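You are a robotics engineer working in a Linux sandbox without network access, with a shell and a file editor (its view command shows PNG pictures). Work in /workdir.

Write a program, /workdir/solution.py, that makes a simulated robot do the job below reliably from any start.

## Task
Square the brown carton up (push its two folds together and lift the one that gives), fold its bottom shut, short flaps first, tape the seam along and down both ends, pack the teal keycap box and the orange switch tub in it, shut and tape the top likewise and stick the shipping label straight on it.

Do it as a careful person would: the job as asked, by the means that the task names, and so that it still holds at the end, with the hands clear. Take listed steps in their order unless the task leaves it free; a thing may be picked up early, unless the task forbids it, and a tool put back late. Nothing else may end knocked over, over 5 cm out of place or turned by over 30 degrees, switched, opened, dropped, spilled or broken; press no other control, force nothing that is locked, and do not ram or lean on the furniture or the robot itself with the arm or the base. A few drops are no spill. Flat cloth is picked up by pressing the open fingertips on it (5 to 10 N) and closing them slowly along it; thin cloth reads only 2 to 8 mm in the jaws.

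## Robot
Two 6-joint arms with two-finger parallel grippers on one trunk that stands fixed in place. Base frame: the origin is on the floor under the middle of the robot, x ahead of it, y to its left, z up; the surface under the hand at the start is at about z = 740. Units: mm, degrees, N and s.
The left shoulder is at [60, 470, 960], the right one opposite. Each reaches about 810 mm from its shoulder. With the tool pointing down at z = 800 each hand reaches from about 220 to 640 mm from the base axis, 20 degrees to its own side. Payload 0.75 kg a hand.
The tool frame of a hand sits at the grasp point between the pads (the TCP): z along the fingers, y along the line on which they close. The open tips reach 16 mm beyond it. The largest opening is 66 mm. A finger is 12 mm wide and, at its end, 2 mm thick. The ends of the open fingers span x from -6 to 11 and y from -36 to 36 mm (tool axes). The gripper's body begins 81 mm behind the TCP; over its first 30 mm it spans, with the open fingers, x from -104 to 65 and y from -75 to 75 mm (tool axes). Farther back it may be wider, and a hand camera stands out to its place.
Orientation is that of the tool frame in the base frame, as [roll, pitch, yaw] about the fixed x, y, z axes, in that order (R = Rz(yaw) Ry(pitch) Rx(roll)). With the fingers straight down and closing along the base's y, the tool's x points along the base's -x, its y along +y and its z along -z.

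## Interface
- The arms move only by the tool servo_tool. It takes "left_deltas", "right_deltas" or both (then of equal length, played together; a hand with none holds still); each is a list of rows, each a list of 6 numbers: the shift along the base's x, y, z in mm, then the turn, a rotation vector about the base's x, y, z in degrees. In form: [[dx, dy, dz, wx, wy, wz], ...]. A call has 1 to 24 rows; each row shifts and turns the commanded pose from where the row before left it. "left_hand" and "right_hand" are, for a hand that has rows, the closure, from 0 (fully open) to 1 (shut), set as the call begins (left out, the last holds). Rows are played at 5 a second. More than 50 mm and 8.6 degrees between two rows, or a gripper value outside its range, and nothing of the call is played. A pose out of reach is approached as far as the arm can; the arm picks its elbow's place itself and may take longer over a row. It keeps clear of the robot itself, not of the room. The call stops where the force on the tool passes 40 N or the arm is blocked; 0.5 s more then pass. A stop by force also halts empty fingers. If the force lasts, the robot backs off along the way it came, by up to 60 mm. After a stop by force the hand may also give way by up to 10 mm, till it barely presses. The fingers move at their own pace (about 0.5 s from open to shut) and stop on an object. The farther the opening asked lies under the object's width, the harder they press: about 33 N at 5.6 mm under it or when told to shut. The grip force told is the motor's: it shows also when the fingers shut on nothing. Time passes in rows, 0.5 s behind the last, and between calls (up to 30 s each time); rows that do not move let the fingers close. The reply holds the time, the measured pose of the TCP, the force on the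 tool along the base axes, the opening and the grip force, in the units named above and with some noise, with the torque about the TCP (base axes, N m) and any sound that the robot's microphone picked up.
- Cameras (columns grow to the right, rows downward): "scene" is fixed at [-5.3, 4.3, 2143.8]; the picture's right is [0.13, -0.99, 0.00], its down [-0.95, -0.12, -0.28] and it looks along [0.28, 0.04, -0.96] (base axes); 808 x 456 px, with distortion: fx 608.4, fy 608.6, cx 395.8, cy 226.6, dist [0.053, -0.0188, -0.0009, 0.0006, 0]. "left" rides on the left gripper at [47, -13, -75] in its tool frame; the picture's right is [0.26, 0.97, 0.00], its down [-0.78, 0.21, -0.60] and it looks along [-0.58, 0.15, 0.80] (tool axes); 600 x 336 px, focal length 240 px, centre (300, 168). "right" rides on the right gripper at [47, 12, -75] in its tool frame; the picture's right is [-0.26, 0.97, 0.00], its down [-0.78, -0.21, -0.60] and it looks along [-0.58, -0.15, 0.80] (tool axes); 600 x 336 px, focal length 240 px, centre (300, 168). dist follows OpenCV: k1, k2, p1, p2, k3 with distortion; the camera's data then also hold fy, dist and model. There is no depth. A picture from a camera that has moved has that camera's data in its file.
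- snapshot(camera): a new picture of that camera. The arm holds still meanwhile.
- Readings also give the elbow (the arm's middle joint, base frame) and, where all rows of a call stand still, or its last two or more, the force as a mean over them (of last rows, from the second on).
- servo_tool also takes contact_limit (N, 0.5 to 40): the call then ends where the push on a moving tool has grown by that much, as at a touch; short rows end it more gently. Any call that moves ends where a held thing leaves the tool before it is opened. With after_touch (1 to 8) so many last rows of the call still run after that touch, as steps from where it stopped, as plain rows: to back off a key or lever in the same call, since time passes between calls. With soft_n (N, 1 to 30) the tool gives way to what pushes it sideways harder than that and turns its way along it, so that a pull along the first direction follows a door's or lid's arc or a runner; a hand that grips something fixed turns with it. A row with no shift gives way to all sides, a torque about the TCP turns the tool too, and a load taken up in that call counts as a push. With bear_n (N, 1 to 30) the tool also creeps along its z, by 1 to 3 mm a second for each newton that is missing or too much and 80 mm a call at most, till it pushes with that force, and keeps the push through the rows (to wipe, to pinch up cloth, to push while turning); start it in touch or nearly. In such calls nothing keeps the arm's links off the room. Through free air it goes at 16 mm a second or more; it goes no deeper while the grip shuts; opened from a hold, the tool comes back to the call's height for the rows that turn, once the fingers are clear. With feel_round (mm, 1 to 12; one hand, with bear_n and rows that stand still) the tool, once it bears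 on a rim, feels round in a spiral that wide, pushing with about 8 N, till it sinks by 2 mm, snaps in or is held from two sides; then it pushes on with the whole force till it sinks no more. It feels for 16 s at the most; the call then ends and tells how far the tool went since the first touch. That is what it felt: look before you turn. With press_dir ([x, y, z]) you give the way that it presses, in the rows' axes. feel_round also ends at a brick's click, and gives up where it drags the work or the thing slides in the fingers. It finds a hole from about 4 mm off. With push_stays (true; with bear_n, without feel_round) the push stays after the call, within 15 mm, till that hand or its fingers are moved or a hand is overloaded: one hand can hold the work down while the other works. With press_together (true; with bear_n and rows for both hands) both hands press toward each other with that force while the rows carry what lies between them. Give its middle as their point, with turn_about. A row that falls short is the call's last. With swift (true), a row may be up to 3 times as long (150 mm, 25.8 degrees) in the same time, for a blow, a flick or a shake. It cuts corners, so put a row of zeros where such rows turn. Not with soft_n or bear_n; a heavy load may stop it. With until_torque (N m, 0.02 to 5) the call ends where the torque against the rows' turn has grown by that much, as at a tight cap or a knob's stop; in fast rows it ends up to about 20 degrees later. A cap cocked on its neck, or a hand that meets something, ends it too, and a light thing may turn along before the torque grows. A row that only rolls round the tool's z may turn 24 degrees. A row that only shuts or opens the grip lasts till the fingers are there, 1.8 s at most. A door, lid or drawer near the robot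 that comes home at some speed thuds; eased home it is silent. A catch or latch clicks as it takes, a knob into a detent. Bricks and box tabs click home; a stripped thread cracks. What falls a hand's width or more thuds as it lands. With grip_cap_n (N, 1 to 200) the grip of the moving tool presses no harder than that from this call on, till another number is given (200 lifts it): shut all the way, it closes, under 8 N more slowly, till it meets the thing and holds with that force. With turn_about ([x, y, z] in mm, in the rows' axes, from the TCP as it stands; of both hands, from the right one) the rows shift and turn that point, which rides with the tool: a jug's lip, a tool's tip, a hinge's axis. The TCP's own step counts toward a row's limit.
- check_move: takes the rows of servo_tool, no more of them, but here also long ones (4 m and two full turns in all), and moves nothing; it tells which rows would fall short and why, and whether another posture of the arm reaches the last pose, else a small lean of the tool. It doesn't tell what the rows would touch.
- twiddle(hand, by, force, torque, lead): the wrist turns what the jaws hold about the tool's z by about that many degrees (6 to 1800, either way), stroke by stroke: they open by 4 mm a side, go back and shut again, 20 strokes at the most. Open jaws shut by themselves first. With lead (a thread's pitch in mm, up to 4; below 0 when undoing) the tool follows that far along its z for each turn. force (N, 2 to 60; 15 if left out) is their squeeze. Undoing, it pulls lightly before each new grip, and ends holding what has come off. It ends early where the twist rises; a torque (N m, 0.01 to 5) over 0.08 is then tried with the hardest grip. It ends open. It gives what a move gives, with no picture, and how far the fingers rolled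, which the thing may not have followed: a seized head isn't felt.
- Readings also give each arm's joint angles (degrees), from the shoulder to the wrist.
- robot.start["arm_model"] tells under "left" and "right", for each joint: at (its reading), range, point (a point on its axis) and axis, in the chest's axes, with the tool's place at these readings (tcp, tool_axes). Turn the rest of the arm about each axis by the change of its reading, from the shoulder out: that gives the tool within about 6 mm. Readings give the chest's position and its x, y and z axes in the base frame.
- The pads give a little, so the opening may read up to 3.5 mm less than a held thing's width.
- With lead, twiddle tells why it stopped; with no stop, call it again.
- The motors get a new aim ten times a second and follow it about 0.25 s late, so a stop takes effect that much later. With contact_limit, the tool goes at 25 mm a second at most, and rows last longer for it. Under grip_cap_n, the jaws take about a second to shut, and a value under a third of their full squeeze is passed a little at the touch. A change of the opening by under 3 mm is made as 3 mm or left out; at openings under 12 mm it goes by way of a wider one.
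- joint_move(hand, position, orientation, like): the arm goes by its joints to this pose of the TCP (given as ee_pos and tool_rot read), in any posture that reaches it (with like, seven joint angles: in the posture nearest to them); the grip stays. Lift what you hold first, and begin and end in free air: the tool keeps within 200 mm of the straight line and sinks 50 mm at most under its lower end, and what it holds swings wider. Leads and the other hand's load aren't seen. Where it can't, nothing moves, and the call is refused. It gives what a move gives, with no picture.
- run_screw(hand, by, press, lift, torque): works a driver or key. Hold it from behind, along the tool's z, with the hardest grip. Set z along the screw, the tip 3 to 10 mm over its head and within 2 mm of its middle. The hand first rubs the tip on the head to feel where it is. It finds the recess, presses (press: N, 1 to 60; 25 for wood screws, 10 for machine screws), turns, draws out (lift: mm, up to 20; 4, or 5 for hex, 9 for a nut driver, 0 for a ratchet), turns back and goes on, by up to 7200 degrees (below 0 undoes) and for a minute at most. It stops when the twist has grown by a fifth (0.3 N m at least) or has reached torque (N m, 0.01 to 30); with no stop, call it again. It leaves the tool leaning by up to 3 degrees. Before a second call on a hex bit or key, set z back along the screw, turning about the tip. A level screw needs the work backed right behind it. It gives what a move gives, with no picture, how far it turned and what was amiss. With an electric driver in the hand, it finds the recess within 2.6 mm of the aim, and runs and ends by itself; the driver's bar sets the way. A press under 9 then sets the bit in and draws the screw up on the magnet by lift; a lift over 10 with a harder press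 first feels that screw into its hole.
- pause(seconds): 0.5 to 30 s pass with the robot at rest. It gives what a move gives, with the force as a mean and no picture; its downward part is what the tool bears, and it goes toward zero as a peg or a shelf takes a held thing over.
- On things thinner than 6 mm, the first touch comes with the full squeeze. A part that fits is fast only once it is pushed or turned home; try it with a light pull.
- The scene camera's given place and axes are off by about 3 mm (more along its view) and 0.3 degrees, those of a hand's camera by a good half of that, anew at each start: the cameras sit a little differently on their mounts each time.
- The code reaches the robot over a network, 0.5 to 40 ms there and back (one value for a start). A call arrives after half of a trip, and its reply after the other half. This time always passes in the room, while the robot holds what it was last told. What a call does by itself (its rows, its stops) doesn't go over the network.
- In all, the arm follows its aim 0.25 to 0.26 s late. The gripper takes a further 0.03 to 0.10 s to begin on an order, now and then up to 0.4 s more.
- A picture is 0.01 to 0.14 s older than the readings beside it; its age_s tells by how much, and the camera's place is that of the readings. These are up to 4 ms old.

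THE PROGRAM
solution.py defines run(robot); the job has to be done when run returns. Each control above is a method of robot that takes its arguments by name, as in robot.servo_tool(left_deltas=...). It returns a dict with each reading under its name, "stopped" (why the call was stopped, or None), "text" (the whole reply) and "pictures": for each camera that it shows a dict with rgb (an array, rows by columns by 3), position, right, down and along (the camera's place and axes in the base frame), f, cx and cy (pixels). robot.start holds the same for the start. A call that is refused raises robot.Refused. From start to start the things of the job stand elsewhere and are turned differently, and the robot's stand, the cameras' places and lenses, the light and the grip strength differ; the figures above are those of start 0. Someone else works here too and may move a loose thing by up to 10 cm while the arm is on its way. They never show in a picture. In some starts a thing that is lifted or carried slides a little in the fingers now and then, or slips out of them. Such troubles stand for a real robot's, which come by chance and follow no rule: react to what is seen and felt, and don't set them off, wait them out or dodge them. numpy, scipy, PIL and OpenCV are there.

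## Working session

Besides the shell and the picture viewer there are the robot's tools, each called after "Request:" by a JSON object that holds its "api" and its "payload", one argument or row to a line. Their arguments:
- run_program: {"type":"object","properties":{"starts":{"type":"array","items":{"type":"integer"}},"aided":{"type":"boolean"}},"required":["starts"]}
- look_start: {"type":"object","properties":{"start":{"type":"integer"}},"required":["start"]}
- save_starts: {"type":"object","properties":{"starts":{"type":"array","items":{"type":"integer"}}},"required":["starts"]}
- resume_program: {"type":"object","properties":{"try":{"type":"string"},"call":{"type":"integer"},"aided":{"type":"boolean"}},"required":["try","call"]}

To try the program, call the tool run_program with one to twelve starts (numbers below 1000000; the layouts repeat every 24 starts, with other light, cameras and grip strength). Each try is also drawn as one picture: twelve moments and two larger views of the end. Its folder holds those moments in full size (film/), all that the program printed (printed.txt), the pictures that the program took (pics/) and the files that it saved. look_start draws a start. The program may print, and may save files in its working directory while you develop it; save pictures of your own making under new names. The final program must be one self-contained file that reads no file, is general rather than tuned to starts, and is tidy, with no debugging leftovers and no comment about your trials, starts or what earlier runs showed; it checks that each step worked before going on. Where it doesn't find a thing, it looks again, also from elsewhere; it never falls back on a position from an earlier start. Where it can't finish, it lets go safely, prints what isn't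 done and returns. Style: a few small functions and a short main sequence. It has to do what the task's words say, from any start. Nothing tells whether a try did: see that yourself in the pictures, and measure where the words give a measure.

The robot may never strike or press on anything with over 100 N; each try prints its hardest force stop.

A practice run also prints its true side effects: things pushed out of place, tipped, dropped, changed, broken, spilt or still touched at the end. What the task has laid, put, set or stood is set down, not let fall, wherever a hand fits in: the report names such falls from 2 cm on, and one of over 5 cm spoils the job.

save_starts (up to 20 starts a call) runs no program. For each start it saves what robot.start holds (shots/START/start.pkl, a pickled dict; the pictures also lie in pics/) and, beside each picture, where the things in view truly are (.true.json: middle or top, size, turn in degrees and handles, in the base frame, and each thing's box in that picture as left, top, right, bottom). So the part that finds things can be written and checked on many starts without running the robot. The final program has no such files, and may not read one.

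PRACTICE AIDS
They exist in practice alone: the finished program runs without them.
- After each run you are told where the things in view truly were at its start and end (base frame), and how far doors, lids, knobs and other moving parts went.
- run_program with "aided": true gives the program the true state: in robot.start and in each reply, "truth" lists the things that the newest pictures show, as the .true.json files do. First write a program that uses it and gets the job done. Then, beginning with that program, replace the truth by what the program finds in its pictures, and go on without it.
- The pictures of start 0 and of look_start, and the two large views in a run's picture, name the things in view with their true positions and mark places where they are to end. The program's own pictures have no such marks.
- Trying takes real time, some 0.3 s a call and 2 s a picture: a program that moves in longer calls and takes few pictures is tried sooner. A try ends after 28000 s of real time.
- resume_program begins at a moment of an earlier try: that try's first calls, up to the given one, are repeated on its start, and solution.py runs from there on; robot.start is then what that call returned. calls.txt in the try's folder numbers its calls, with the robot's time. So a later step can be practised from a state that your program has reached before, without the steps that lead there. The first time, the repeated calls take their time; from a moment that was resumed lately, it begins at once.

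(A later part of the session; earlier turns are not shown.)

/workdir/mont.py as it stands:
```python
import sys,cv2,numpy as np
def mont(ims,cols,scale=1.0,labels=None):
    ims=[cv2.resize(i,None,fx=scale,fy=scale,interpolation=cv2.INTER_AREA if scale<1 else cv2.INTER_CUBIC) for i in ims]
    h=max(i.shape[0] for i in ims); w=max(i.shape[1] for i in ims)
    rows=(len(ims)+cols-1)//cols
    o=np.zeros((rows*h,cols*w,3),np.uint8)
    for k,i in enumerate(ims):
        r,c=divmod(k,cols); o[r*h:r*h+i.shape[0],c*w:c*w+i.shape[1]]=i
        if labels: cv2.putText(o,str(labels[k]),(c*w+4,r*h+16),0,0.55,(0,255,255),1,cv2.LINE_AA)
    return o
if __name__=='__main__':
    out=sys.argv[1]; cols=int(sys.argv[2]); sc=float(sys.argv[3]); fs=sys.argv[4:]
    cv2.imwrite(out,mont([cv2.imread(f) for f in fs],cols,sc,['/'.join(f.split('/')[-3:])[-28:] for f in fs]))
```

View /workdir/v/a.png

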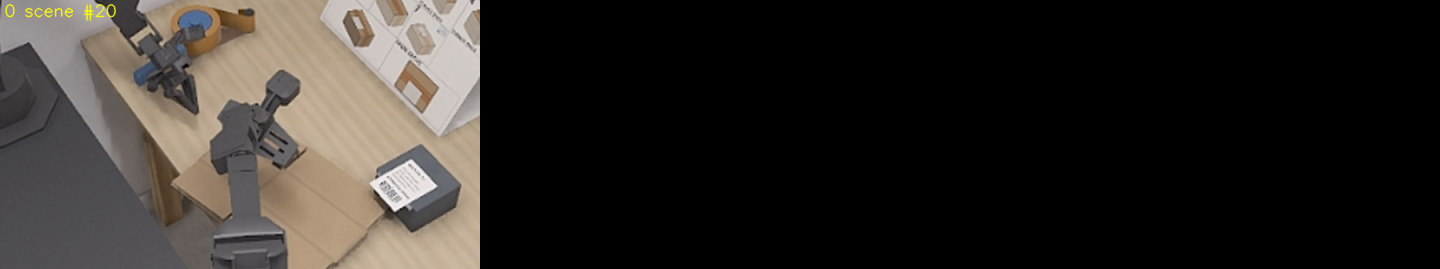

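```bash
cd /workdir && ls && cat src/a_geom.py && cat src/b_arm.py
```

```text
an.py
ba0.pkl
ba0.py
ba1.py
ba13.pkl
ba3.pkl
boxfit.py
cal
ex
fr.py
fr2.py
fr3.py
kin.py
lay.py
lg.sh
lib0.py
m0.npy
m13.npy
m3.npy
mk.sh
mont.py
pics
post.sh
runs
sh.py
shots
solution.py
src
start0
t_cal.py
v
import itertools

import cv2
import numpy as np
from scipy.optimize import least_squares, minimize
from scipy.spatial.transform import Rotation

TABLE = 740.0
UP = np.array([0.0, 0.0, 1.0])
SIDE = {"left": 1, "right": -1}
LIMITS = np.array([[-175, 175], [-104, 70], [2, 178], [-175, 175], [-105, 126], [-175, 175]])


class Failed(Exception):
    """A step did not work."""


# ---------------------------------------------------------------- geometry

def vec(*values):
    return np.array(values, float)


def unit(v):
    v = np.asarray(v, float)
    return v / np.linalg.norm(v)


def sin(degrees):
    return np.sin(np.radians(degrees))


def cos(degrees):
    return np.cos(np.radians(degrees))


def heading(v):
    return np.degrees(np.arctan2(v[1], v[0]))


def wrap(degrees, period=360):
    return (degrees + period / 2) % period - period / 2


def rot_x(a):
    return np.array([[1, 0, 0], [0, cos(a), -sin(a)], [0, sin(a), cos(a)]])


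def rot_y(a):
    return np.array([[cos(a), 0, sin(a)], [0, 1, 0], [-sin(a), 0, cos(a)]])


def rot_z(a):
    return np.array([[cos(a), -sin(a), 0], [sin(a), cos(a), 0], [0, 0, 1]])


def rot(vector):
    return Rotation.from_rotvec(np.array(vector, float), degrees=True).as_matrix()


def rotvec(matrix):
    return Rotation.from_matrix(matrix).as_rotvec(degrees=True)


def pose(position=(0, 0, 0), axes=np.eye(3)):
    T = np.eye(4)
    T[:3, :3], T[:3, 3] = axes, position
    return T


def inverse(T):
    return pose(-T[:3, :3].T @ T[:3, 3], T[:3, :3].T)


def apply(T, points):
    return np.asarray(points, float) @ T[:3, :3].T + T[:3, 3]


def shifted(T, by):
    return pose(T[:3, 3] + by, T[:3, :3])


def aim(along, closing):
    """Tool axes with the fingers along one direction and closing near another."""
    z = unit(along)
    x = unit(np.cross(closing, z))
    return np.stack([x, np.cross(z, x), z], 1)


def difference(a, b):
    """The row that leads from pose a to pose b."""
    return np.r_[b[:3, 3] - a[:3, 3], rotvec(b[:3, :3] @ a[:3, :3].T)]


def stepped(T, row):
    return pose(T[:3, 3] + row[:3], rot(row[3:]) @ T[:3, :3])


# ---------------------------------------------------------------- the arms' kinematics

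UPPER_ARM, FOREARM, HAND = vec(59.55, 0, 300), 300.0, 199.8


def shoulder(side):
    return vec(60, 470 * side, 960)


def chain(side, q):
    """Elbow, wrist and tool pose at the joint angles q."""
    R = rot_z(-side * q[0]) @ rot_y(q[1])
    elbow = shoulder(side) + R @ UPPER_ARM
    R = R @ rot_y(q[2])
    wrist = elbow + FOREARM * R[:, 2]
    R = R @ rot_z(-side * q[3]) @ rot_y(q[4]) @ rot_z(-side * q[5])
    return elbow, wrist, pose(wrist + HAND * R[:, 2], R)


def forward(side, q):
    return chain(side, q)[2]


def joints(side, T, near=None):
    """Joint angles for a tool pose (the arm stretched toward it if it is too far)."""
    w = T[:3, 3] - HAND * T[:3, 2] - shoulder(side)
    upper = np.linalg.norm(UPPER_ARM)
    d = min(np.linalg.norm(w), upper + FOREARM - 1e-3)
    lean = heading((w[2], np.hypot(w[0], w[1])))
    at_shoulder = np.degrees(np.arccos((upper ** 2 + d * d - FOREARM ** 2) / (2 * upper * d)))
    at_wrist = np.degrees(np.arccos((FOREARM ** 2 + d * d - upper ** 2) / (2 * FOREARM * d)))
    q1 = lean - at_shoulder - heading(UPPER_ARM[::-2])
    M = (rot_z(heading(w)) @ rot_y(lean + at_wrist)).T @ T[:3, :3]
    bend = np.degrees(np.arccos(np.clip(M[2, 2], -1, 1)))
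    q = vec(-side * heading(w), q1, lean + at_wrist - q1,
            -side * heading(M[:2, 2]), bend, -side * heading((-M[2, 0], M[2, 1])))
    if near is not None:
        flipped = np.r_[q[:3], wrap(q[3] + 180), -bend, wrap(q[5] + 180)]
        if np.abs(flipped - near).sum() < np.abs(q - near).sum():
            return flipped
    return q


# ---------------------------------------------------------------- moving

SAG = vec(.8, .16, .165, .6, .3, 3.2)  # degrees that a joint yields per N m
PLAY = vec(.25, .08, .32, .22, .15, .28)  # degrees that friction holds a joint back
PLAY_BY_LOAD = vec(0, .08, .055, 0, .05, 0)


def room(side, T):
    """How many degrees the joints are from their ends, a stretched elbow and a straight wrist."""
    q = joints(side, T)
    return min((q - LIMITS[:, 0]).min(), (LIMITS[:, 1] - q).min(), q[2] - 16, q[4] - 12)


class Arm:
    """One arm: its readings, its calibration and what it was last told."""

    def __init__(self, name, reply):
        self.name, self.side = name, SIDE[name]
        self.offsets, self.mount = np.zeros(6), np.eye(4)
        self.trim, self.lean = np.zeros(6), np.zeros(6)
        self.load, self.load_at = 0.0, np.zeros(3)  # the weight that it carries, and where in the tool's frame
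        self.push, self.push_at = np.zeros(3), np.zeros(3)  # the force that it is to exert, and where
        self.read(reply)
        self.aim = self.q
        self.command = self.command_for(self.q)

    def read(self, reply):
        axes = Rotation.from_euler("xyz", reply[self.name + "_tool_rot"], degrees=True).as_matrix()
        self.reading = pose(reply[self.name + "_ee_pos"], axes)
        self.q = joints(self.side, self.reading, np.delete(reply[self.name + "_joint angles"], 2))
        self.force = np.array(reply[self.name + "_ft_force"])
        self.opening = reply[self.name + "_grip_width"]

    @property
    def pose(self):
        return forward(self.side, self.q + self.offsets)

    @property
    def target(self):
        return forward(self.side, self.aim + self.offsets)

    def torques(self, q):
        """The torques that the arm's weight, its load and its push put on the joints."""
        def work(angles):
            elbow, wrist, T = chain(self.side, angles)
            lifting = 7.6 * elbow[2] + 8.1 * wrist[2] + 4.4 * T[2, 3] + self.load * apply(T, self.load_at)[2]
            return (lifting + self.push @ apply(T, self.push_at)) / 1000
        return np.array([work(q - turn) - work(q + turn) for turn in np.eye(6) / 2]) / np.radians(1)

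    def command_for(self, q, push=None):
        """The pose to command so that the soft joints come to read q."""
        self.lean = np.clip(self.lean + (q - self.aim) / 0.3, -1, 1)
        self.aim, self.push = q, self.push if push is None else push
        torques = self.torques(q)
        play = PLAY + PLAY_BY_LOAD * np.abs(torques)
        return forward(self.side, q - SAG * torques + play * self.lean + self.trim)

    def leg(self, T, by_joints):
        """The joint readings on the way to the true pose T, as a function of the share that is done."""
        begin, near = self.target, self.aim + self.offsets
        if room(self.side, T) < 0:
            raise Failed(f"the {self.name} arm does not reach {T[:3, 3].round()}")
        if by_joints:
            end = joints(self.side, T)
            return lambda share: near + (end - near) * share - self.offsets
        row = difference(begin, T)
        return lambda share: joints(self.side, stepped(begin, row * share)) - self.offsets


class Rig:
    """Both arms. All poses given to it are true poses."""

    def __init__(self, robot):
        self.robot = robot
        self.left, self.right = Arm("left", robot.start), Arm("right", robot.start)
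        self.arms = (self.left, self.right)
        self.scene_mount = np.eye(4)

    def wait(self, seconds):
        reply = self.robot.pause(seconds=seconds)
        for arm in self.arms:
            arm.read(reply)
        note(self, reply, {}, {})  # DEV

    def call(self, rows, grips=None, **options):
        for arm, arm_rows in rows.items():
            options[arm.name + "_deltas"] = np.round(arm_rows, 3).tolist()
        for arm, opening in (grips or {}).items():
            options[arm.name + "_hand"] = float(np.clip(1 - opening / 66, 0, 1))
        reply = self.robot.servo_tool(**options)
        stopped = reply["stopped"] or ("out of reach" if "out of reach" in reply["text"] else None)
        for arm in self.arms:
            arm.read(reply)
        for arm, arm_rows in rows.items():
            for row in arm_rows:
                arm.command = stepped(arm.command, row)
        note(self, reply, rows, options)  # DEV
        for arm in rows if stopped else ():
            arm.command, arm.aim, arm.push = arm.reading, arm.q, np.zeros(3)
        return stopped

    def play(self, commands, grips=None, **options):
        """Send lists of commanded poses, one pose a row. Returns why it stopped, if it did."""
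        for first in range(0, len(next(iter(commands.values()))), 24):
            rows = {}
            for arm, poses in commands.items():
                part = [arm.command] + poses[first:first + 24]
                rows[arm] = [capped(difference(a, b)) for a, b in zip(part, part[1:])]
            stopped = self.call(rows, grips, **options)
            if stopped:
                return stopped
        return None

    def follow(self, paths, step=25.0, turn=5.0, grips=None, by_joints=False, **options):
        """Lead the arms through their lists of poses, in straight lines or by their joints.

        A pose may come paired with the force that the tool is to exert there."""
        commands = {arm: [] for arm in paths}
        for goals in zip(*paths.values()):
            goals = {arm: goal if isinstance(goal, tuple) else (goal, np.zeros(3)) for arm, goal in zip(paths, goals)}
            legs = {arm: arm.leg(T, by_joints) for arm, (T, _) in goals.items()}
            count = max(max(rows_needed(arm.side, legs[arm], step, turn), int(np.linalg.norm(push - arm.push) / 3))
                        for arm, (_, push) in goals.items())
            for arm, (_, push) in goals.items():
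                pushes = np.linspace(arm.push, push, count + 1)
                commands[arm] += [arm.command_for(legs[arm](i / count), pushes[i]) for i in range(1, count + 1)]
        return self.play(commands, grips, **options)

    def move(self, targets, **options):
        return self.follow({arm: [T] for arm, T in targets.items()}, **options)

    def settle(self, *arms, within=1.2, tries=3):
        """In free air, trim the commands until the tools are at their targets."""
        for _ in range(tries):
            commands = {}
            for arm in arms:
                if np.linalg.norm(difference(arm.pose, arm.target) * [1, 1, 1, 1.5, 1.5, 1.5]) > within:
                    error = arm.aim - arm.q
                    arm.lean = np.where(np.abs(error) > 0.08, np.sign(error), arm.lean)
                    arm.trim = np.clip(arm.trim + np.where(np.abs(error) > 0.08, error, 0), -1.2, 1.2)
                    commands[arm] = [arm.command_for(arm.aim)]
            if not commands:
                return
            self.play(commands)

    def grip(self, openings, **options):
        """Set the fingers' openings (mm)."""
        self.call({arm: [np.zeros(6)] for arm in openings}, openings, **options)


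def capped(row):
    return row / max(1, np.linalg.norm(row[:3]) / 49.5, np.linalg.norm(row[3:]) / 8.5)


def rows_needed(side, leg, step, turn):
    poses = [forward(side, leg(i / 6)) for i in range(7)]
    parts = np.array([difference(a, b) for a, b in zip(poses, poses[1:])])
    longest = max(np.linalg.norm(parts[:, :3], axis=1).max() / step,
                  np.linalg.norm(parts[:, 3:], axis=1).max() / turn)
    return max(1, int(np.ceil(6 * longest - 1e-6)))
```

```bash
cd /workdir && cat src/c_cam.py && cat src/dev.py && cat ex/lib.py ex/lib2.py ex/e4.py mk.sh lg.sh sh.py post.sh
```

```text
# ---------------------------------------------------------------- pictures

class View:
    """A picture and the pose of the camera that took it."""

    def __init__(self, data, arm=None, q=None):
        u, _, vt = np.linalg.svd(np.stack([data["right"], data["down"], data["along"]], 1))
        self.given = self.pose = pose(data["position"], u @ vt)
        self.rgb = np.ascontiguousarray(data["rgb"])
        self.focal = vec(data["f"], data.get("fy", data["f"]))
        self.centre = vec(data["cx"], data["cy"])
        self.dist = np.array(data.get("dist", np.zeros(5)), float)
        self.arm, self.q = arm, q

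    def place(self, offsets, mount):
        """The camera's pose under a calibration of its arm (if it has one) and its mount."""
        if self.arm is None:
            return self.given @ mount
        on_tool = inverse(forward(self.arm.side, self.q)) @ self.given
        return forward(self.arm.side, self.q + offsets) @ on_tool @ mount

    def project(self, points):
        c = apply(inverse(self.pose), points)
        depth = np.maximum(c[..., 2], 1e-3)
        x, y = c[..., 0] / depth, c[..., 1] / depth
        k1, k2, p1, p2, k3 = self.dist
        r = np.minimum(x * x + y * y, 2)
        gain = 1 + r * (k1 + r * (k2 + r * k3))
        bent = [x * gain + 2 * p1 * x * y + p2 * (r + 2 * x * x), y * gain + p1 * (r + 2 * y * y) + 2 * p2 * x * y]
        return np.stack(bent, -1) * self.focal + self.centre

    def rays(self, pixels):
        """Unit rays through pixels, in the camera's axes."""
        flat = ((np.reshape(pixels, (-1, 2)) - self.centre) / self.focal).reshape(-1, 1, 2)
        flat = cv2.undistortPoints(flat, np.eye(3), self.dist).reshape(-1, 2)
        rays = np.c_[flat, np.ones(len(flat))]
        return rays / np.linalg.norm(rays, axis=1, keepdims=True)

    def sample(self, image, points):
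        """The image's values where a grid of points shows; zero outside the picture."""
        pixels = np.clip(self.project(points), -1e4, 1e4).astype(np.float32)
        return cv2.remap(image, pixels[..., 0], pixels[..., 1], cv2.INTER_LINEAR)


def grid(low, high, height, cell):
    """Points of a level rectangle, x along the columns and y along the rows."""
    x, y = np.meshgrid(np.arange(low[0], high[0], cell), np.arange(low[1], high[1], cell))
    return np.stack([x, y, np.full_like(x, height, dtype=float)], -1)


# ---------------------------------------------------------------- calibration

PRINTED_LEVELS = TABLE + vec(32, 62, 75)  # the printed tops of the keycap box, the tub and the label
ARM_SPREAD = vec(1, .5, .7, 3, 2, 3, 1.3, 1.3, 1.0, .17, .17, .17)
SCENE_SPREAD = vec(2.5, 2.5, 4, .25, .25, .25)


def features(view):
    """Rays, rough places and descriptors of the marks that a view shows on the table."""
    low, height = vec(200, -450), TABLE + 40
    points = grid(low, (850, 650), height, 1.0)
    gray = cv2.cvtColor(view.rgb, cv2.COLOR_RGB2GRAY)
    seen = cv2.erode(view.sample(np.ones_like(gray), points), np.ones((9, 9), np.uint8))
    sift = cv2.SIFT_create(contrastThreshold=0.015, enable_precise_upscale=True)
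    top = view.sample(gray, points)
    marks = list({mark.pt: mark for mark in sift.detect(top, seen)}.values())
    for mark in marks:
        mark.angle = 0
    marks, descriptors = sift.compute(top, marks)
    if len(marks) < 2:
        return None
    places = np.c_[np.array([mark.pt for mark in marks]) + low, np.full(len(marks), height)]
    return view.rays(view.project(places)), places, descriptors


def matches(views):
    """For each mark that two views share: the views' numbers and their rays to it."""
    found, pairs = [features(view) for view in views], []
    for i, j in itertools.combinations(range(len(views)), 2):
        if found[i] is None or found[j] is None:
            continue
        (rays_i, at_i, text_i), (rays_j, at_j, text_j) = found[i], found[j]
        for best, second in cv2.BFMatcher().knnMatch(text_i, text_j, k=2):
            a, b = best.queryIdx, best.trainIdx
            if best.distance < min(0.7 * second.distance, 220) and np.linalg.norm(at_i[a] - at_j[b]) < 120:
                pairs.append((i, j, rays_i[a], rays_j[b]))
    if len(pairs) < 150:
        raise Failed("the cameras show too little to calibrate the arms")
    return [np.array(column) for column in zip(*pairs)]


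def meeting(poses, i, j, rays_i, rays_j):
    """How far pairs of rays miss (pixels), at what height they meet, and pixels per mm of that height."""
    a = np.einsum("nij,nj->ni", poses[i, :3, :3], rays_i)
    b = np.einsum("nij,nj->ni", poses[j, :3, :3], rays_j)
    base = poses[j, :3, 3] - poses[i, :3, 3]
    across_a, across_b = np.cross(base, a), np.cross(base, b)
    miss = 240 * (across_a * b).sum(1) / np.sqrt((across_a ** 2 + across_b ** 2).sum(1) + 1e-9)
    c = (a * b).sum(1)
    far = ((base * a).sum(1) - c * (base * b).sum(1)) / (1 - c * c + 1e-6)
    return miss, poses[i, 2, 3] + far * a[:, 2], 120 * np.sqrt(np.maximum(1 - c * c, 0)) / np.maximum(far, 100)


def soft(errors, scale):
    """Residuals that count outliers little."""
    return np.sign(errors) * np.sqrt(np.log1p((errors / scale) ** 2))


def adjust(views):
    """Joint offsets and camera mounts under which the views agree; also the share of marks that do."""
    pairs = matches(views)
    spread = np.r_[ARM_SPREAD, ARM_SPREAD, SCENE_SPREAD]

    def split(x):
        parts = {"left": x[:12], "right": x[12:24], "scene": np.r_[np.zeros(6), x[24:]]}
        return {name: (part[:6], pose(part[6:9], rot(part[9:]))) for name, part in parts.items()}

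    def meet(x):
        found = split(x)
        return meeting(np.array([v.place(*found[v.arm.name if v.arm else "scene"]) for v in views]), *pairs)

    def errors(x, scale, levels, printed):
        miss, height, gain = meet(x)
        return np.r_[soft(miss, scale), soft(((height - levels) * gain)[printed], scale), x / spread * 3]

    x = np.zeros(len(spread))
    for scale, band in ((20, 0), (5, 0), (1.5, 0), (1, 6), (0.5, 3)):
        miss, height, _ = meet(x)
        levels = PRINTED_LEVELS[np.abs(height[:, None] - PRINTED_LEVELS).argmin(1)]
        printed = (np.abs(height - levels) < band) & (np.abs(miss) < 1.5)
        x = least_squares(errors, x, args=(scale, levels, printed), x_scale=spread, max_nfev=15).x
    return split(x), np.mean(np.abs(meet(x)[0]) < 1.5)


CALIBRATION_POSTURES = {
    "left": [(13, -18, 130, 55, 62, -121), (-3, 10, 121, 64, 57, -99), (33, 46, 42, 0, 106, -60),
             (50, 45, 50, 6, 57, -43), (36, 6, 121, 54, 29, -42), (10, 11, 100, 48, 77, -34),
             (70, 13, 91, -29, 58, 25), (65, 46, 42, -10, 84, 46), (44, 50, 45, 44, 69, 69)],
    "right": [(7, -22, 146, 60, 45, -129), (20, 38, 68, 36, 87, -111), (66, 5, 97, -23, 67, -53),
              (41, 37, 58, -11, 86, -52), (6, 1, 116, 43, 70, -16), (59, 10, 109, -22, 31, 52),
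              (40, 36, 47, 23, 92, 36), (10, 8, 99, 53, 66, 37), (39, 17, 106, 69, 28, 54)]}
PARKED = {"left": vec(5, -25, 118, 0, 80, 0), "right": vec(-25, -25, 125, 0, 75, 0)}


def look(rig, arm=None):
    """A new view from an arm's camera, or from the scene camera."""
    name = arm.name if arm else "scene"
    view = View(rig.robot.snapshot(camera=name)["pictures"][name], arm, arm.q if arm else None)
    view.pose = view.place(arm.offsets, arm.mount) if arm else view.place(None, rig.scene_mount)
    keep(rig, view)  # DEV
    return view


def park(rig, *arms):
    rig.move({arm: forward(arm.side, PARKED[arm.name]) for arm in arms or rig.arms}, by_joints=True, step=40, turn=7)


def calibrate(rig):
    """Find out how far the joints read wrong, from pictures of the table. Returns the pictures."""
    park(rig)
    views = [look(rig)]
    for arm in rig.arms:
        for q in CALIBRATION_POSTURES[arm.name]:
            rig.move({arm: forward(arm.side, q)}, by_joints=True, step=40, turn=7)
            rig.wait(0.5)
            views.append(look(rig, arm))
        park(rig, arm)
    found, agreeing = adjust(views)
    if agreeing < 0.4:
        raise Failed("the arms could not be calibrated")
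    rig.scene_mount = found["scene"][1]
    for arm in rig.arms:
        arm.offsets, arm.mount = found[arm.name]
    for view in views:
        view.pose = view.place(*found[view.arm.name if view.arm else "scene"])
    return views

import pickle, os
np.set_printoptions(suppress=True, linewidth=200, precision=1)
TRACE = []
def log(*a):
    with open('log.txt', 'a') as f: print(*a, file=f)
def carton_state(rep):
    T = {t['name']: t for t in rep.get('truth', [])}
    s = ''
    if 'brown carton' in T:
        t = T['brown carton']; s += 'C%s y%d t%d ' % (np.array(t['centre'], int), t['yaw'], t['tilt'])
    elif 'brown carton inside' in T: t = T['brown carton inside']; s += 'I%s y%d ' % (np.array(t['top'], int), t['yaw'])
    for n, t in T.items():
        if 'now' in t: s += ''.join(w[0] for w in n.split()[2:]) + '=%d ' % t['now']
    return s
NCALL = [0]
def note(rig, r, rows, options):
    s = '#%d t%.0f n%d ' % (NCALL[0], r['t'], len(next(iter(rows.values()), [])))
    for a in rows:
        s += '%s p%s e%s F%s w%.1f | ' % (a.name[0], a.pose[:3, 3].round(), difference(a.target, a.pose).round()+0, a.force.round()+0, a.opening)
    extra = [l for l in r['text'].split('\n') if not l.startswith(('left', 'right', 'chest', 't:', 'truth', 'stops so far', 'stopped in row'))]
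    if len(next(iter(rows.values()), [])) < 24 or r['stopped'] or extra: log(s, ('STOP ' + r['stopped'][:90]) if r['stopped'] else '', extra or '', carton_state(r))
    TRACE.append(dict(t=r['t'], rows={a.name: np.array(v) for a, v in rows.items()}, opt={k: v for k, v in options.items() if 'deltas' not in k},
        cmd={a.name: a.command for a in rig.arms}, read={a.name: a.reading for a in rig.arms}, pose={a.name: a.pose for a in rig.arms}, rep={k: v for k, v in r.items() if k != 'pictures'}))
PICS = []
def keep(rig, view):
    PICS.append(dict(cam=view.arm.name if view.arm else 'scene', rgb=view.rgb, pose=view.pose, focal=view.focal, centre=view.centre, dist=view.dist,
        tools={a.name: a.pose for a in rig.arms}, opening={a.name: a.opening for a in rig.arms}, truth=rig.robot.truth, call=NCALL[0], view=view))
    log('#%d snap' % NCALL[0], len(PICS) - 1, PICS[-1]['cam'], carton_state({'truth': rig.robot.truth or []}))
class Counting:
    def __init__(s, robot): s._r = robot; s.start = robot.start; s.Refused = robot.Refused; s.truth = robot.start.get('truth'); s.known = {t['name']: t for t in s.truth or []}
    def __getattr__(s, name):
        f = getattr(s._r, name)
        def g(**kw):
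            NCALL[0] += 1; r = f(**kw); s.truth = r.get('truth', s.truth); s.t = r.get('t', 0)
            s.known.update({t['name']: t for t in r.get('truth', [])})
            return r
        return g
def dump():
    for p in PICS: p['pose'] = p.pop('view').pose
    pickle.dump(dict(trace=TRACE, pics=PICS), open('dump.pkl', 'wb'))
def truth(rep): return {t['name']: t for t in rep['truth']}
START = int(os.getcwd().split('start')[-1]) if 'start' in os.getcwd() else -1
STATES = {}
def mark(rig, name, **extra):
    rig.wait(0.5); log('MARK', name, 'call', NCALL[0] + BASE[0])
    pickle.dump(dict(call=NCALL[0] + BASE[0], arms=[dict(a.__dict__) for a in rig.arms], scene=rig.scene_mount, known=rig.robot.known, extra=extra),
        open('/workdir/states/%d_%.2f.pkl' % (START, rig.robot.t), 'wb') if 0 else open('state_%d_%.2f.pkl' % (START, rig.robot.t), 'wb'))
BASE = [0]; X = {}
def devrig(robot):
    rig = Rig(robot)
    if robot.start['t'] > 0:
        import glob
        d = pickle.load(open(sorted(glob.glob('/workdir/runs/*/state_%d_%.2f.pkl' % (START, robot.start['t'])))[-1], 'rb'))
        for a, v in zip(rig.arms, d['arms']): a.__dict__.update(v)
        rig.scene_mount = d['scene']; robot.known = d['known']; BASE[0] = d['call']; X.update(d['extra'])
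        return rig
    pass; f = '/workdir/cal/%d.pkl' % START
    if not os.path.exists(f):
        calibrate(rig); pickle.dump(([(a.offsets, a.mount) for a in rig.arms], rig.scene_mount), open('cal.pkl', 'wb'))
    else:
        c, rig.scene_mount = pickle.load(open(f, 'rb'))
        for a, v in zip(rig.arms, c): a.offsets, a.mount = v
    log('cal', [(a.offsets.round(2).tolist(), a.mount[:3, 3]) for a in rig.arms])
    return rig
def camlook(arm, eye, at, right):
    sg = arm.side
    C = np.stack([unit([sg*.26,.97,0]), unit([-.78,sg*.21,-.6]), unit([-.58,sg*.15,.8])], 1)
    z = unit(np.array(at, float) - eye); x = unit(np.array(right) - z * (z @ right))
    u, _, vt = np.linalg.svd(np.stack([x, np.cross(z, x), z], 1) @ C.T); R = u @ vt
    return pose(np.array(eye, float) - R @ [47, -13 * sg, -75], R)
def tipat(p,R,tip=(2.5,0,16)): return pose(np.array(p,float)-R@tip,R)
def chk(arm,*Ts):
    for T in Ts:
        q=joints(arm.side,T)
        if (q<LIMITS[:,0]+6).any() or (q>LIMITS[:,1]-5).any() or q[2]<20: log('REACH',arm.name,q,T[:3,3])
def cframe(robot):
    t=robot.known['brown carton inside']; u=rot_z(t['yaw'])[:,0]; v=np.cross(UP,u); return vec(*t['top'][:2],TABLE)+40*v,u,v
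def run(robot):
    try: main(Counting(robot))
    except Failed as e: log('FAILED', e)
    finally: dump()
def best(arm, Ts):
    return max(Ts, key=lambda T: min(room(arm.side, T), 25) - 0.01 * abs(joints(arm.side, T)[5]))
def grasps(arm, p, closing, tilts=(0, 10, 20, 30, 40)):
    for t in tilts:
        c = [pose(p, rot(unit(closing) * t * s) @ aim(-UP, np.array(closing) * f)) for s in (1, -1) for f in (1, -1)]
        c = [T for T in c if room(arm.side, T) > 10 and room(arm.side, shifted(T, 100 * UP)) > 5]
        if c: return min(c, key=lambda T: abs(joints(arm.side, T)[5]))
def carry(rig, arm, G, H):
    rig.move({arm: shifted(G, 110 * UP)}, by_joints=True, grips={arm: 66}); rig.move({arm: shifted(G, 50 * UP)}); rig.settle(arm)
    rig.move({arm: G}, step=15); rig.grip({arm: 0}); rig.move({arm: shifted(G, 100 * UP)})
    rig.move({arm: shifted(H, 100 * UP)}, by_joints=True); rig.move({arm: shifted(H, 0 * UP)}, step=15); rig.grip({arm: 66}); rig.move({arm: shifted(H, 110 * UP)})
def aside(rig, robot):
    R = rig.right
    t = robot.known['teal keycap box']; G = grasps(R, vec(*t['centre'][:2], 762), rot_z(t['yaw'])[:, 1])
    carry(rig, R, G, pose((450, -340, 762), rot_z(wrap(-t['yaw'], 180)) @ G[:3, :3]))
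    t = robot.known['orange switch tub']; p = vec(*t['centre'][:2], 785); G = grasps(R, p, np.cross(UP, unit((p - shoulder(-1)) * [1, 1, 0])))
    carry(rig, R, G, pose((500, -420, 785), G[:3, :3]))
def drag(rig,robot,goal,yaw):
    L,R=rig.arms
    c,u,v=cframe(robot); F=pose(c,rot_z(heading(u))); G=pose(goal,rot_z(yaw))
    H=tipat([75,0,12],aim(-UP,[-1,0,0]))
    rig.move({L:shifted(F@H,60*UP)},by_joints=True); rig.move({L:shifted(F@H,8*UP)}); rig.settle(L)
    rig.move({L:shifted(F@H,-6*UP)},step=6)
    rig.move({L:shifted(G@H,-6*UP)},step=15,turn=4); rig.move({L:shifted(G@H,80*UP)})
def need(robot,name,lo,hi=999):
    if not lo<=robot.known['brown carton '+name]['now']<=hi: raise Failed(name)
def frame_of(robot):
    c,u,v=cframe(robot); return pose(c,rot_z(heading(u)))
def wall_frame(robot):
    t=robot.known['brown carton']; return pose((*t['centre'][:2],TABLE),rot_z(t['yaw']))
def hand(F, point, along, closing, tip=(2.5,0,16)):
    axes=aim(along,closing)
    return F@pose(np.array(point,float)-axes@tip,axes)
def force(F,*f): return F[:3,:3]@vec(*f)
def square_up(rig,F):
    L,R=rig.arms
    stop=lambda gap,z=3.5,tilt=25: hand(F,(-109-gap,0,z),(sin(tilt),0,-cos(tilt)),(-1,0,0))
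    def lift(rad,th,z=5.5):
        late=max(0,th-30)/60; tilt=20-13*late
        return hand(F,(105+rad*cos(th),0,rad*sin(th)+z*(1-late)),(-sin(tilt),.55*late,-cos(tilt)),(-1,0,0),(2.5,-33,16))
    rig.move({L:stop(14,90),R:lift(166,0,90)},by_joints=True,grips={L:0,R:66})
    rig.move({L:stop(14,14),R:lift(166,0,16)})
    rig.move({L:stop(10),R:lift(162,0)},step=6); rig.settle(L,R,within=1.5,tries=2)
    rig.follow({L:[stop(0),(stop(0),force(F,20,0,0))],R:[lift(148,0),(lift(148,0),force(F,-20,0,0))]},step=5)
    rig.follow({L:[(stop(0),force(F,20,0,0))],R:[(lift(148,8),force(F,-20,0,0))]},step=4)
    P=[(12,147,16),(20,146,12),(30,145,8),(45,145,5),(60,145,3),(75,145,2),(90,146,2)]
    rig.follow({L:[(stop(0,3.5,25+th/4),force(F,f,0,0)) for th,rad,f in P],R:[(lift(rad,th),force(F,-f,0,0)) for th,rad,f in P]},step=8)
    rig.move({R:(lift(140,90),force(F,-2,0,-12))})
    rig.move({L:stop(35,70,48)})
def lock(rig,F):
    L,R=rig.arms
    def arc(ph,rad=55,z=45):
        a=15+ph/5
        return hand(F,(-105+rad*sin(ph)-6*cos(ph),-45-rad*cos(ph)-6*sin(ph),z),(cos(a)*sin(60),sin(a)*sin(60),-cos(60)),(-1,0,0))
    rig.move({L:shifted(arc(0),force(F,-30,0,40))},by_joints=True); rig.move({L:shifted(arc(0),force(F,-12,0,0))})
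    rig.follow({L:[(arc(p),3*force(F,cos(p),sin(p),0)*min(1,p/30)) for p in range(0,76,15)]},step=10)
    look(rig)
    rig.follow({L:[arc(45),arc(15),shifted(arc(0),force(F,-30,0,40))]},step=15)
    rig.move({R:shifted(R.pose,force(F,10,0,20))},step=8); rig.move({R:shifted(R.pose,force(F,40,0,50))})
def main(robot):
    rig=devrig(robot); L,R=rig.arms
    drag(rig,robot,vec(410,110,TABLE),-90); F=frame_of(robot)
    square_up(rig,F); look(rig); need(robot,'left wall',80); mark(rig,'square')
    lock(rig,wall_frame(robot)); look(rig); mark(rig,'locked')
#!/bin/bash
# mk.sh experiment.py : build a development solution.py
cd /workdir; cat src/[a-c]_*.py src/dev.py ex/lib.py ex/lib2.py "$@" > solution.py; python3 -c "import solution"
#!/bin/bash
d=${RUN:-$(ls -d /workdir/runs/* | tail -1)}; cat $d/log.txt | sed -e 's/\. / /g; s/\.\]/]/g; s/  */ /g; s/\[ /[/g; s/ \]/]/g' -e 's/ [a-z]*f=-\?0\b//g' -e 's/ w6[56]\.[0-9]//g'
# sh.py first last [cols scale] : montage of pictures of the latest run
from an import *
import os
if os.path.exists("v/a.png"): os.remove("v/a.png")
D=load(os.environ.get('RUN')); a=sys.argv[1:]
idx=eval('list(range(len(D["pics"])))[%s]'%a[0]) if ':' in a[0] else eval('[%s]'%a[0])
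cols=int(a[1]) if len(a)>1 else 3; sc=float(a[2]) if len(a)>2 else 0.9
o=[]
for i in idx:
    p=D['pics'][i]; im=p['rgb'][...,::-1]
    if p['cam']=='scene':
        P=dict(f=p['focal'][0],cx=p['centre'][0],cy=p['centre'][1]); c=proj(P,p['pose'],vec(400,130,860)); k=P['f']/np.linalg.norm(p['pose'][:3,3]-[400,130,860])*float(os.environ.get('Z',1.5))
        im=cv2.warpAffine(im,np.array([[k,0,c[0]-300*k],[0,k,c[1]-168*k]]),(600,336),flags=cv2.INTER_CUBIC|cv2.WARP_INVERSE_MAP)
    o.append((255*(im/255.)**.75).astype(np.uint8))
cv2.imwrite('v/a.png',mont(o,cols,sc,['%d %s #%d'%(i,D['pics'][i]['cam'],D['pics'][i]['call']) for i in idx]))
#!/bin/bash
# collect calibrations of the latest runs
cd /workdir; for f in runs/*/cal.pkl; do s=${f%/cal.pkl}; s=${s##*start}; [ -f cal/$s.pkl ] || cp $f cal/$s.pkl; done
```

View /workdir/start0/pics/000_scene.png

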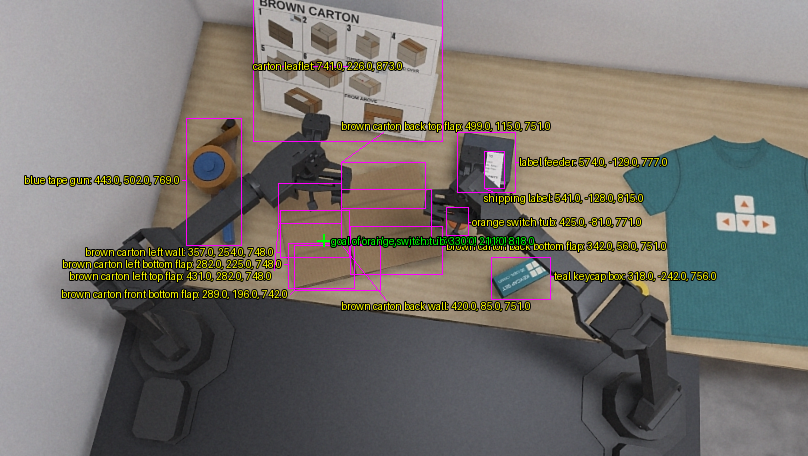

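```bash
cd /workdir && ls runs && cat an.py lay.py && ./lg.sh | tail -30 && cat shots/9/pics/000_scene.true.json | head -150
```

```text
002_start1
004_start0
005_start0
005_start13
005_start3
006_start13
007_start9
008_start9
009_start9
010_start20
010_start9
011_start9
012_start9
013_start9
014_start9
015_start9
016_start9
017_start9
018_start9
019_start9
020_start9
021_start9
022_start9
import sys,pickle,glob,cv2,numpy as np
exec(open('/workdir/src/a_geom.py').read())
np.set_printoptions(suppress=True, linewidth=200, precision=1)
from mont import mont
def campose(P):
    u,_,vt=np.linalg.svd(np.stack([P['right'],P['down'],P['along']],1)); return pose(P['position'],u@vt)
def proj(P,T,X):
    c=apply(inverse(T),X); z=np.maximum(c[...,2],1e-3); x=c[...,0]/z; y=c[...,1]/z
    if 'dist' in P:
        k1,k2,p1,p2,k3=P['dist']; r=np.minimum(x*x+y*y,2); g=1+k1*r+k2*r*r+k3*r**3
        x,y=x*g+2*p1*x*y+p2*(r+2*x*x),y*g+p1*(r+2*y*y)+2*p2*x*y
    return np.stack([x*P['f']+P['cx'],y*P.get('fy',P['f'])+P['cy']],-1)
def rect(P,T,F,x0,x1,y0,y1,z,res,grid=10):
    xs=np.arange(x0,x1,res); ys=np.arange(y1,y0,-res)
    X=np.stack(list(np.meshgrid(xs,ys))+[np.full((len(ys),len(xs)),float(z))],-1)
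    uv=proj(P,T,apply(F,X)).astype(np.float32)
    im=cv2.remap(P['rgb'][...,::-1],uv[...,0],uv[...,1],cv2.INTER_CUBIC); im=(255*(im/255.)**.6).astype(np.uint8)
    if grid:
        for x in range(int(np.ceil(x0/grid))*grid,x1,grid):
            for y in range(int(np.ceil(y0/grid))*grid,y1,grid): cv2.circle(im,(int((x-x0)/res),int((y1-y)/res)),1,(0,255,0),-1)
            if x%(2*grid)==0: cv2.putText(im,str(x),(int((x-x0)/res)-8,12),0,.4,(0,0,255))
        for y in range(int(np.ceil(y0/grid))*grid,y1,grid):
            if y%(2*grid)==0: cv2.putText(im,str(y),(0,int((y1-y)/res)+4),0,.4,(0,0,255))
    return im
def last(n=1): return sorted(glob.glob('/workdir/runs/*'))[-n]
def load(d=None): return pickle.load(open((d or last())+'/dump.pkl','rb'))
from an import *
import json
def things(s):
    T={}
    for f in glob.glob(f'shots/{s}/pics/*.true.json'):
        for t in json.load(open(f))['things']: T[t['name']]=t
    return T
if __name__=='__main__':
  o=[]
  for s in range(24):
    st=pickle.load(open(f'shots/{s}/start.pkl','rb')); P=st['pictures']['scene']; T=things(s)
    im=rect(P,campose(P),pose((0,0,0),rot_z(-90)),-700,520,120,800,740,3.6,0)
    px=lambda p:(int((700-p[1])/3.6),int((800-p[0])/3.6))
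    def box(c,sz,yaw,col):
        R=rot_z(yaw)[:2,:2]; cv2.polylines(im,[np.array([px(np.array(c[:2])+R@(np.array(sz[:2])/2*k)) for k in([1,1],[1,-1],[-1,-1],[-1,1])])],True,col,1)
    for n,col in(('teal keycap box',(255,255,0)),('orange switch tub',(0,128,255)),('label feeder',(0,0,0)),('shipping label',(255,255,255)),('blue tape gun',(255,0,0))):
        if n in T: box(T[n]['centre'],T[n]['size'],T[n]['yaw'],col)
    t=T['brown carton inside']; u=rot_z(t['yaw'])[:,0]; v=np.cross(UP,u); c=np.array(t['top'])+40*v
    box(c+75*u,(360,241),t['yaw'],(0,0,255)); cv2.circle(im,px(c+255*u),4,(0,255,0),-1); cv2.circle(im,px((380,0)),3,(255,0,255),-1)
    o.append(im); print(s,(c+75*u)[:2].round(),t['yaw'],end=' | ')
  cv2.imwrite('v/a.png',mont(o,5,1,list(range(24))))
  print(things(0)['blue tape gun'])
#1 t64 n21 l p[438 120 827] e[1 0 -1 0 0 0] F[-5 6 1] | C[424 193 742] y-82 t0 bw=178 lw=2 
#2 t65 n3 l p[440 119 776] e[2 -1 0 0 0 0] F[2 -2 2] | C[424 193 742] y-82 t0 bw=178 lw=2 
#3 t66 n1 l p[436 119 774] e[-1 -1 -2 0 0 0] F[8 -7 -3] | C[424 193 742] y-82 t0 bw=178 lw=2 
#4 t66 n1 l p[437 120 776] e[0 1 0 0 0 0] F[7 -6 -3] | C[424 193 742] y-82 t0 bw=178 lw=2 
#5 t68 n3 l p[438 120 770] e[0 0 8 0 -1 0] F[-2 3 11] | C[424 193 742] y-82 t0 bw=178 lw=2 
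#6 t69 n6 l p[419 39 769] e[7 4 7 0 -1 0] F[-7 12 6] | C[405 114 742] y-76 t0 bw=178 lw=2 
#7 t71 n4 l p[412 36 850] e[-1 1 2 0 0 0] F[0 2 -4] | C[405 114 742] y-76 t0 bw=178 lw=2 
#9 t77 n3 l p[376 242 844] e[-1 2 -1 0 0 0] F[7 -4 -2] w0.0 | r p[469 -124 860] e[2 0 3 0 0 0] F[-8 -6 1] | C[405 114 742] y-76 t0 lw=2 bw=178 
#10 t79 n4 l p[376 245 768] e[-1 5 -1 1 0 1] F[1 -1 3] w0.0 | r p[470 -123 786] e[3 1 4 0 0 0] F[2 0 3] | C[405 114 742] y-76 t0 bw=178 lw=2 
#11 t80 n2 l p[376 240 758] e[-2 4 0 1 0 0] F[-5 2 4] w0.0 | r p[469 -120 774] e[2 0 3 0 0 0] F[-8 -5 2] | C[405 114 742] y-76 t0 bw=178 lw=2 
#12 t80 n1 l p[377 237 758] e[-1 1 0 0 0 0] F[-5 2 3] w0.0 | r p[467 -120 770] e[1 0 -2 0 0 0] F[4 2 1] | C[405 114 742] y-76 t0 bw=178 lw=2 
#13 t81 n1 r p[466 -120 772] e[-1 0 0 0 0 1] F[-1 -1 -4] | C[405 114 742] y-76 t0 bw=178 lw=2 
#14 t84 n9 l p[380 224 757] e[0 -2 -1 0 0 -1] F[-6 20 5] w0.0 | r p[462 -104 775] e[-1 2 3 -1 0 1] F[-5 -28 6] | C[406 119 742] y-76 t0 bw=178 lw=2 
#15 t84 n6 l p[380 224 757] e[0 -2 -1 0 -1 0] F[-1 0 2] w0.0 | r p[462 -104 775] e[-1 1 -18 -1 0 1] F[2 1 0] | STOP stopped in row 2 (right hand): the arm was blocked; the commanded pose is now the measured C[406 119 742] y-76 t0 lw=2 bw=178 
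#17 t92 n8 l p[383 226 762] e[4 -5 8 0 -2 0] F[2 0 2] w0.0 | r p[415 49 922] e[-2 9 17 1 -1 1] F[-7 -12 -1] | C[408 114 742] y-77 t0 lw=5 ltf=-1 ftf=1 bw=174 
#18 t93 n4 r p[414 47 907] e[-3 7 9 0 -1 1] F[2 1 3] | C[408 114 742] y-77 t0 lw=5 ltf=-1 ftf=1 bw=174 
#19 t94 n3 l p[374 264 827] e[4 -2 7 -1 -2 1] F[4 -3 -5] w0.0 | C[408 114 742] y-77 t0 lw=5 ltf=-1 bw=174 ftf=1 
#20 snap 0 scene C[408 114 742] y-77 t0 lw=5 ltf=-1 bw=174 ftf=1 
FAILED left wall
{"time_s": 0.0, "things": [{"name": "teal keycap box", "centre": [364.0, -174.0, 756.0], "size": [130.0, 50.0, 32.0], "yaw": 49.0, "tilt": 0, "foot_top_z": [740.0, 772.0], "box": [410, 308, 434, 357]}, {"name": "brown carton inside", "top": [472.0, 248.0, 818.0], "size": [198.0, 138.0], "yaw": -95.0}, {"name": "orange switch tub", "centre": [513.0, -202.0, 771.0], "size": [54.0, 54.0, 62.0], "yaw": -179.0, "tilt": 0, "foot_top_z": [740.0, 802.0], "box": [462, 296, 484, 324]}, {"name": "shipping label", "centre": [604.0, -105.0, 815.0], "size": [76.0, 100.0, 0.0], "yaw": -90.0, "tilt": 0, "foot_top_z": [814.0, 816.0], "box": [457, 245, 501, 279]}, {"name": "brown carton right bottom flap", "centre": [417.0, 72.0, 744.0], "handles": [[389.0, 99.0, 744.0]], "moves": "turns", "axis": [0.08, 1.0, -0.03], "pivot": [455.0, 69.0, 744.0], "now": -0.0, "shut_open": [90.0, 0.0]}, {"name": "brown carton back bottom flap", "centre": [415.0, 103.0, 751.0], "handles": [[383.0, 71.0, 751.0]], "moves": "turns", "axis": [-0.08, -1.0, 0.0], "pivot": [453.0, 99.0, 751.0], "now": 0.0, "shut_open": [90.0, 0.0], "box": [356, 230, 410, 279]}, {"name": "brown carton front bottom flap", "centre": [428.0, 252.0, 742.0], "handles": [[401.0, 288.0, 742.0]], "moves": "turns", "axis": [0.08, 1.0, 0.0], "pivot": [466.0, 249.0, 742.0], "now": 0.0, "shut_open":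 [90.0, 0.0], "box": [335, 206, 373, 252]}, {"name": "brown carton left bottom flap", "centre": [434.0, 282.0, 748.0], "handles": [[402.0, 260.0, 749.0]], "moves": "turns", "axis": [-0.08, -1.0, 0.03], "pivot": [472.0, 279.0, 748.0], "now": 0.0, "shut_open": [90.0, 0.0], "box": [336, 197, 374, 236]}, {"name": "brown carton back wall", "centre": [499.0, 96.0, 751.0], "moves": "turns", "axis": [-1.0, 0.08, 0.0], "pivot": [490.0, -9.0, 749.0], "now": 178.0, "shut_open": [90.0, 0.0], "box": [406, 231, 439, 277]}, {"name": "label feeder", "centre": [637.0, -105.0, 777.0], "size": [120.0, 118.0, 75.0], "yaw": -90.0, "tilt": 0, "foot_top_z": [740.0, 815.0], "box": [459, 235, 517, 293]}, {"name": "brown carton left wall", "centre": [514.0, 275.0, 748.0], "moves": "turns", "axis": [-1.0, 0.08, 0.0], "pivot": [508.0, 200.0, 749.0], "now": 2.0, "shut_open": [90.0, 0.0], "box": [357, 188, 384, 219]}, {"name": "brown carton back top flap", "centre": [583.0, 89.0, 751.0], "handles": [[612.0, 86.0, 751.0]], "moves": "turns", "axis": [0.08, 1.0, 0.0], "pivot": [544.0, 92.0, 751.0], "now": 0.0, "shut_open": [90.0, 0.0], "box": [414, 216, 460, 263]}, {"name": "brown carton front top flap", "centre": [595.0, 238.0, 742.0], "handles": [[624.0, 236.0, 742.0]], "moves": "turns", "axis": [-0.08, -1.0, 0.0], "pivot": [557.0, 241.0, 742.0], "now": 0.0, "shut_open": [90.0, 0.0]}, {"name": "brown carton left top flap", "centre": [593.0, 269.0, 748.0], "handles": [[623.0, 266.0, 748.0]], "moves": "turns", "axis": [0.08, 1.0, -0.03], "pivot": [555.0, 272.0, 748.0], "now": 0.0, "shut_open": [90.0, 0.0], "box": [380, 180, 419, 210]}]}
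```

```bash
cd /workdir && ls v pics | head -50 && ls runs/002_start1 runs/002_start1/* | head -60
```

```text
pics:

v:
a.png
runs/002_start1:
pics

runs/002_start1/pics:
000_left.json
000_left.png
000_right.json
000_right.png
000_scene.json
000_scene.png
```

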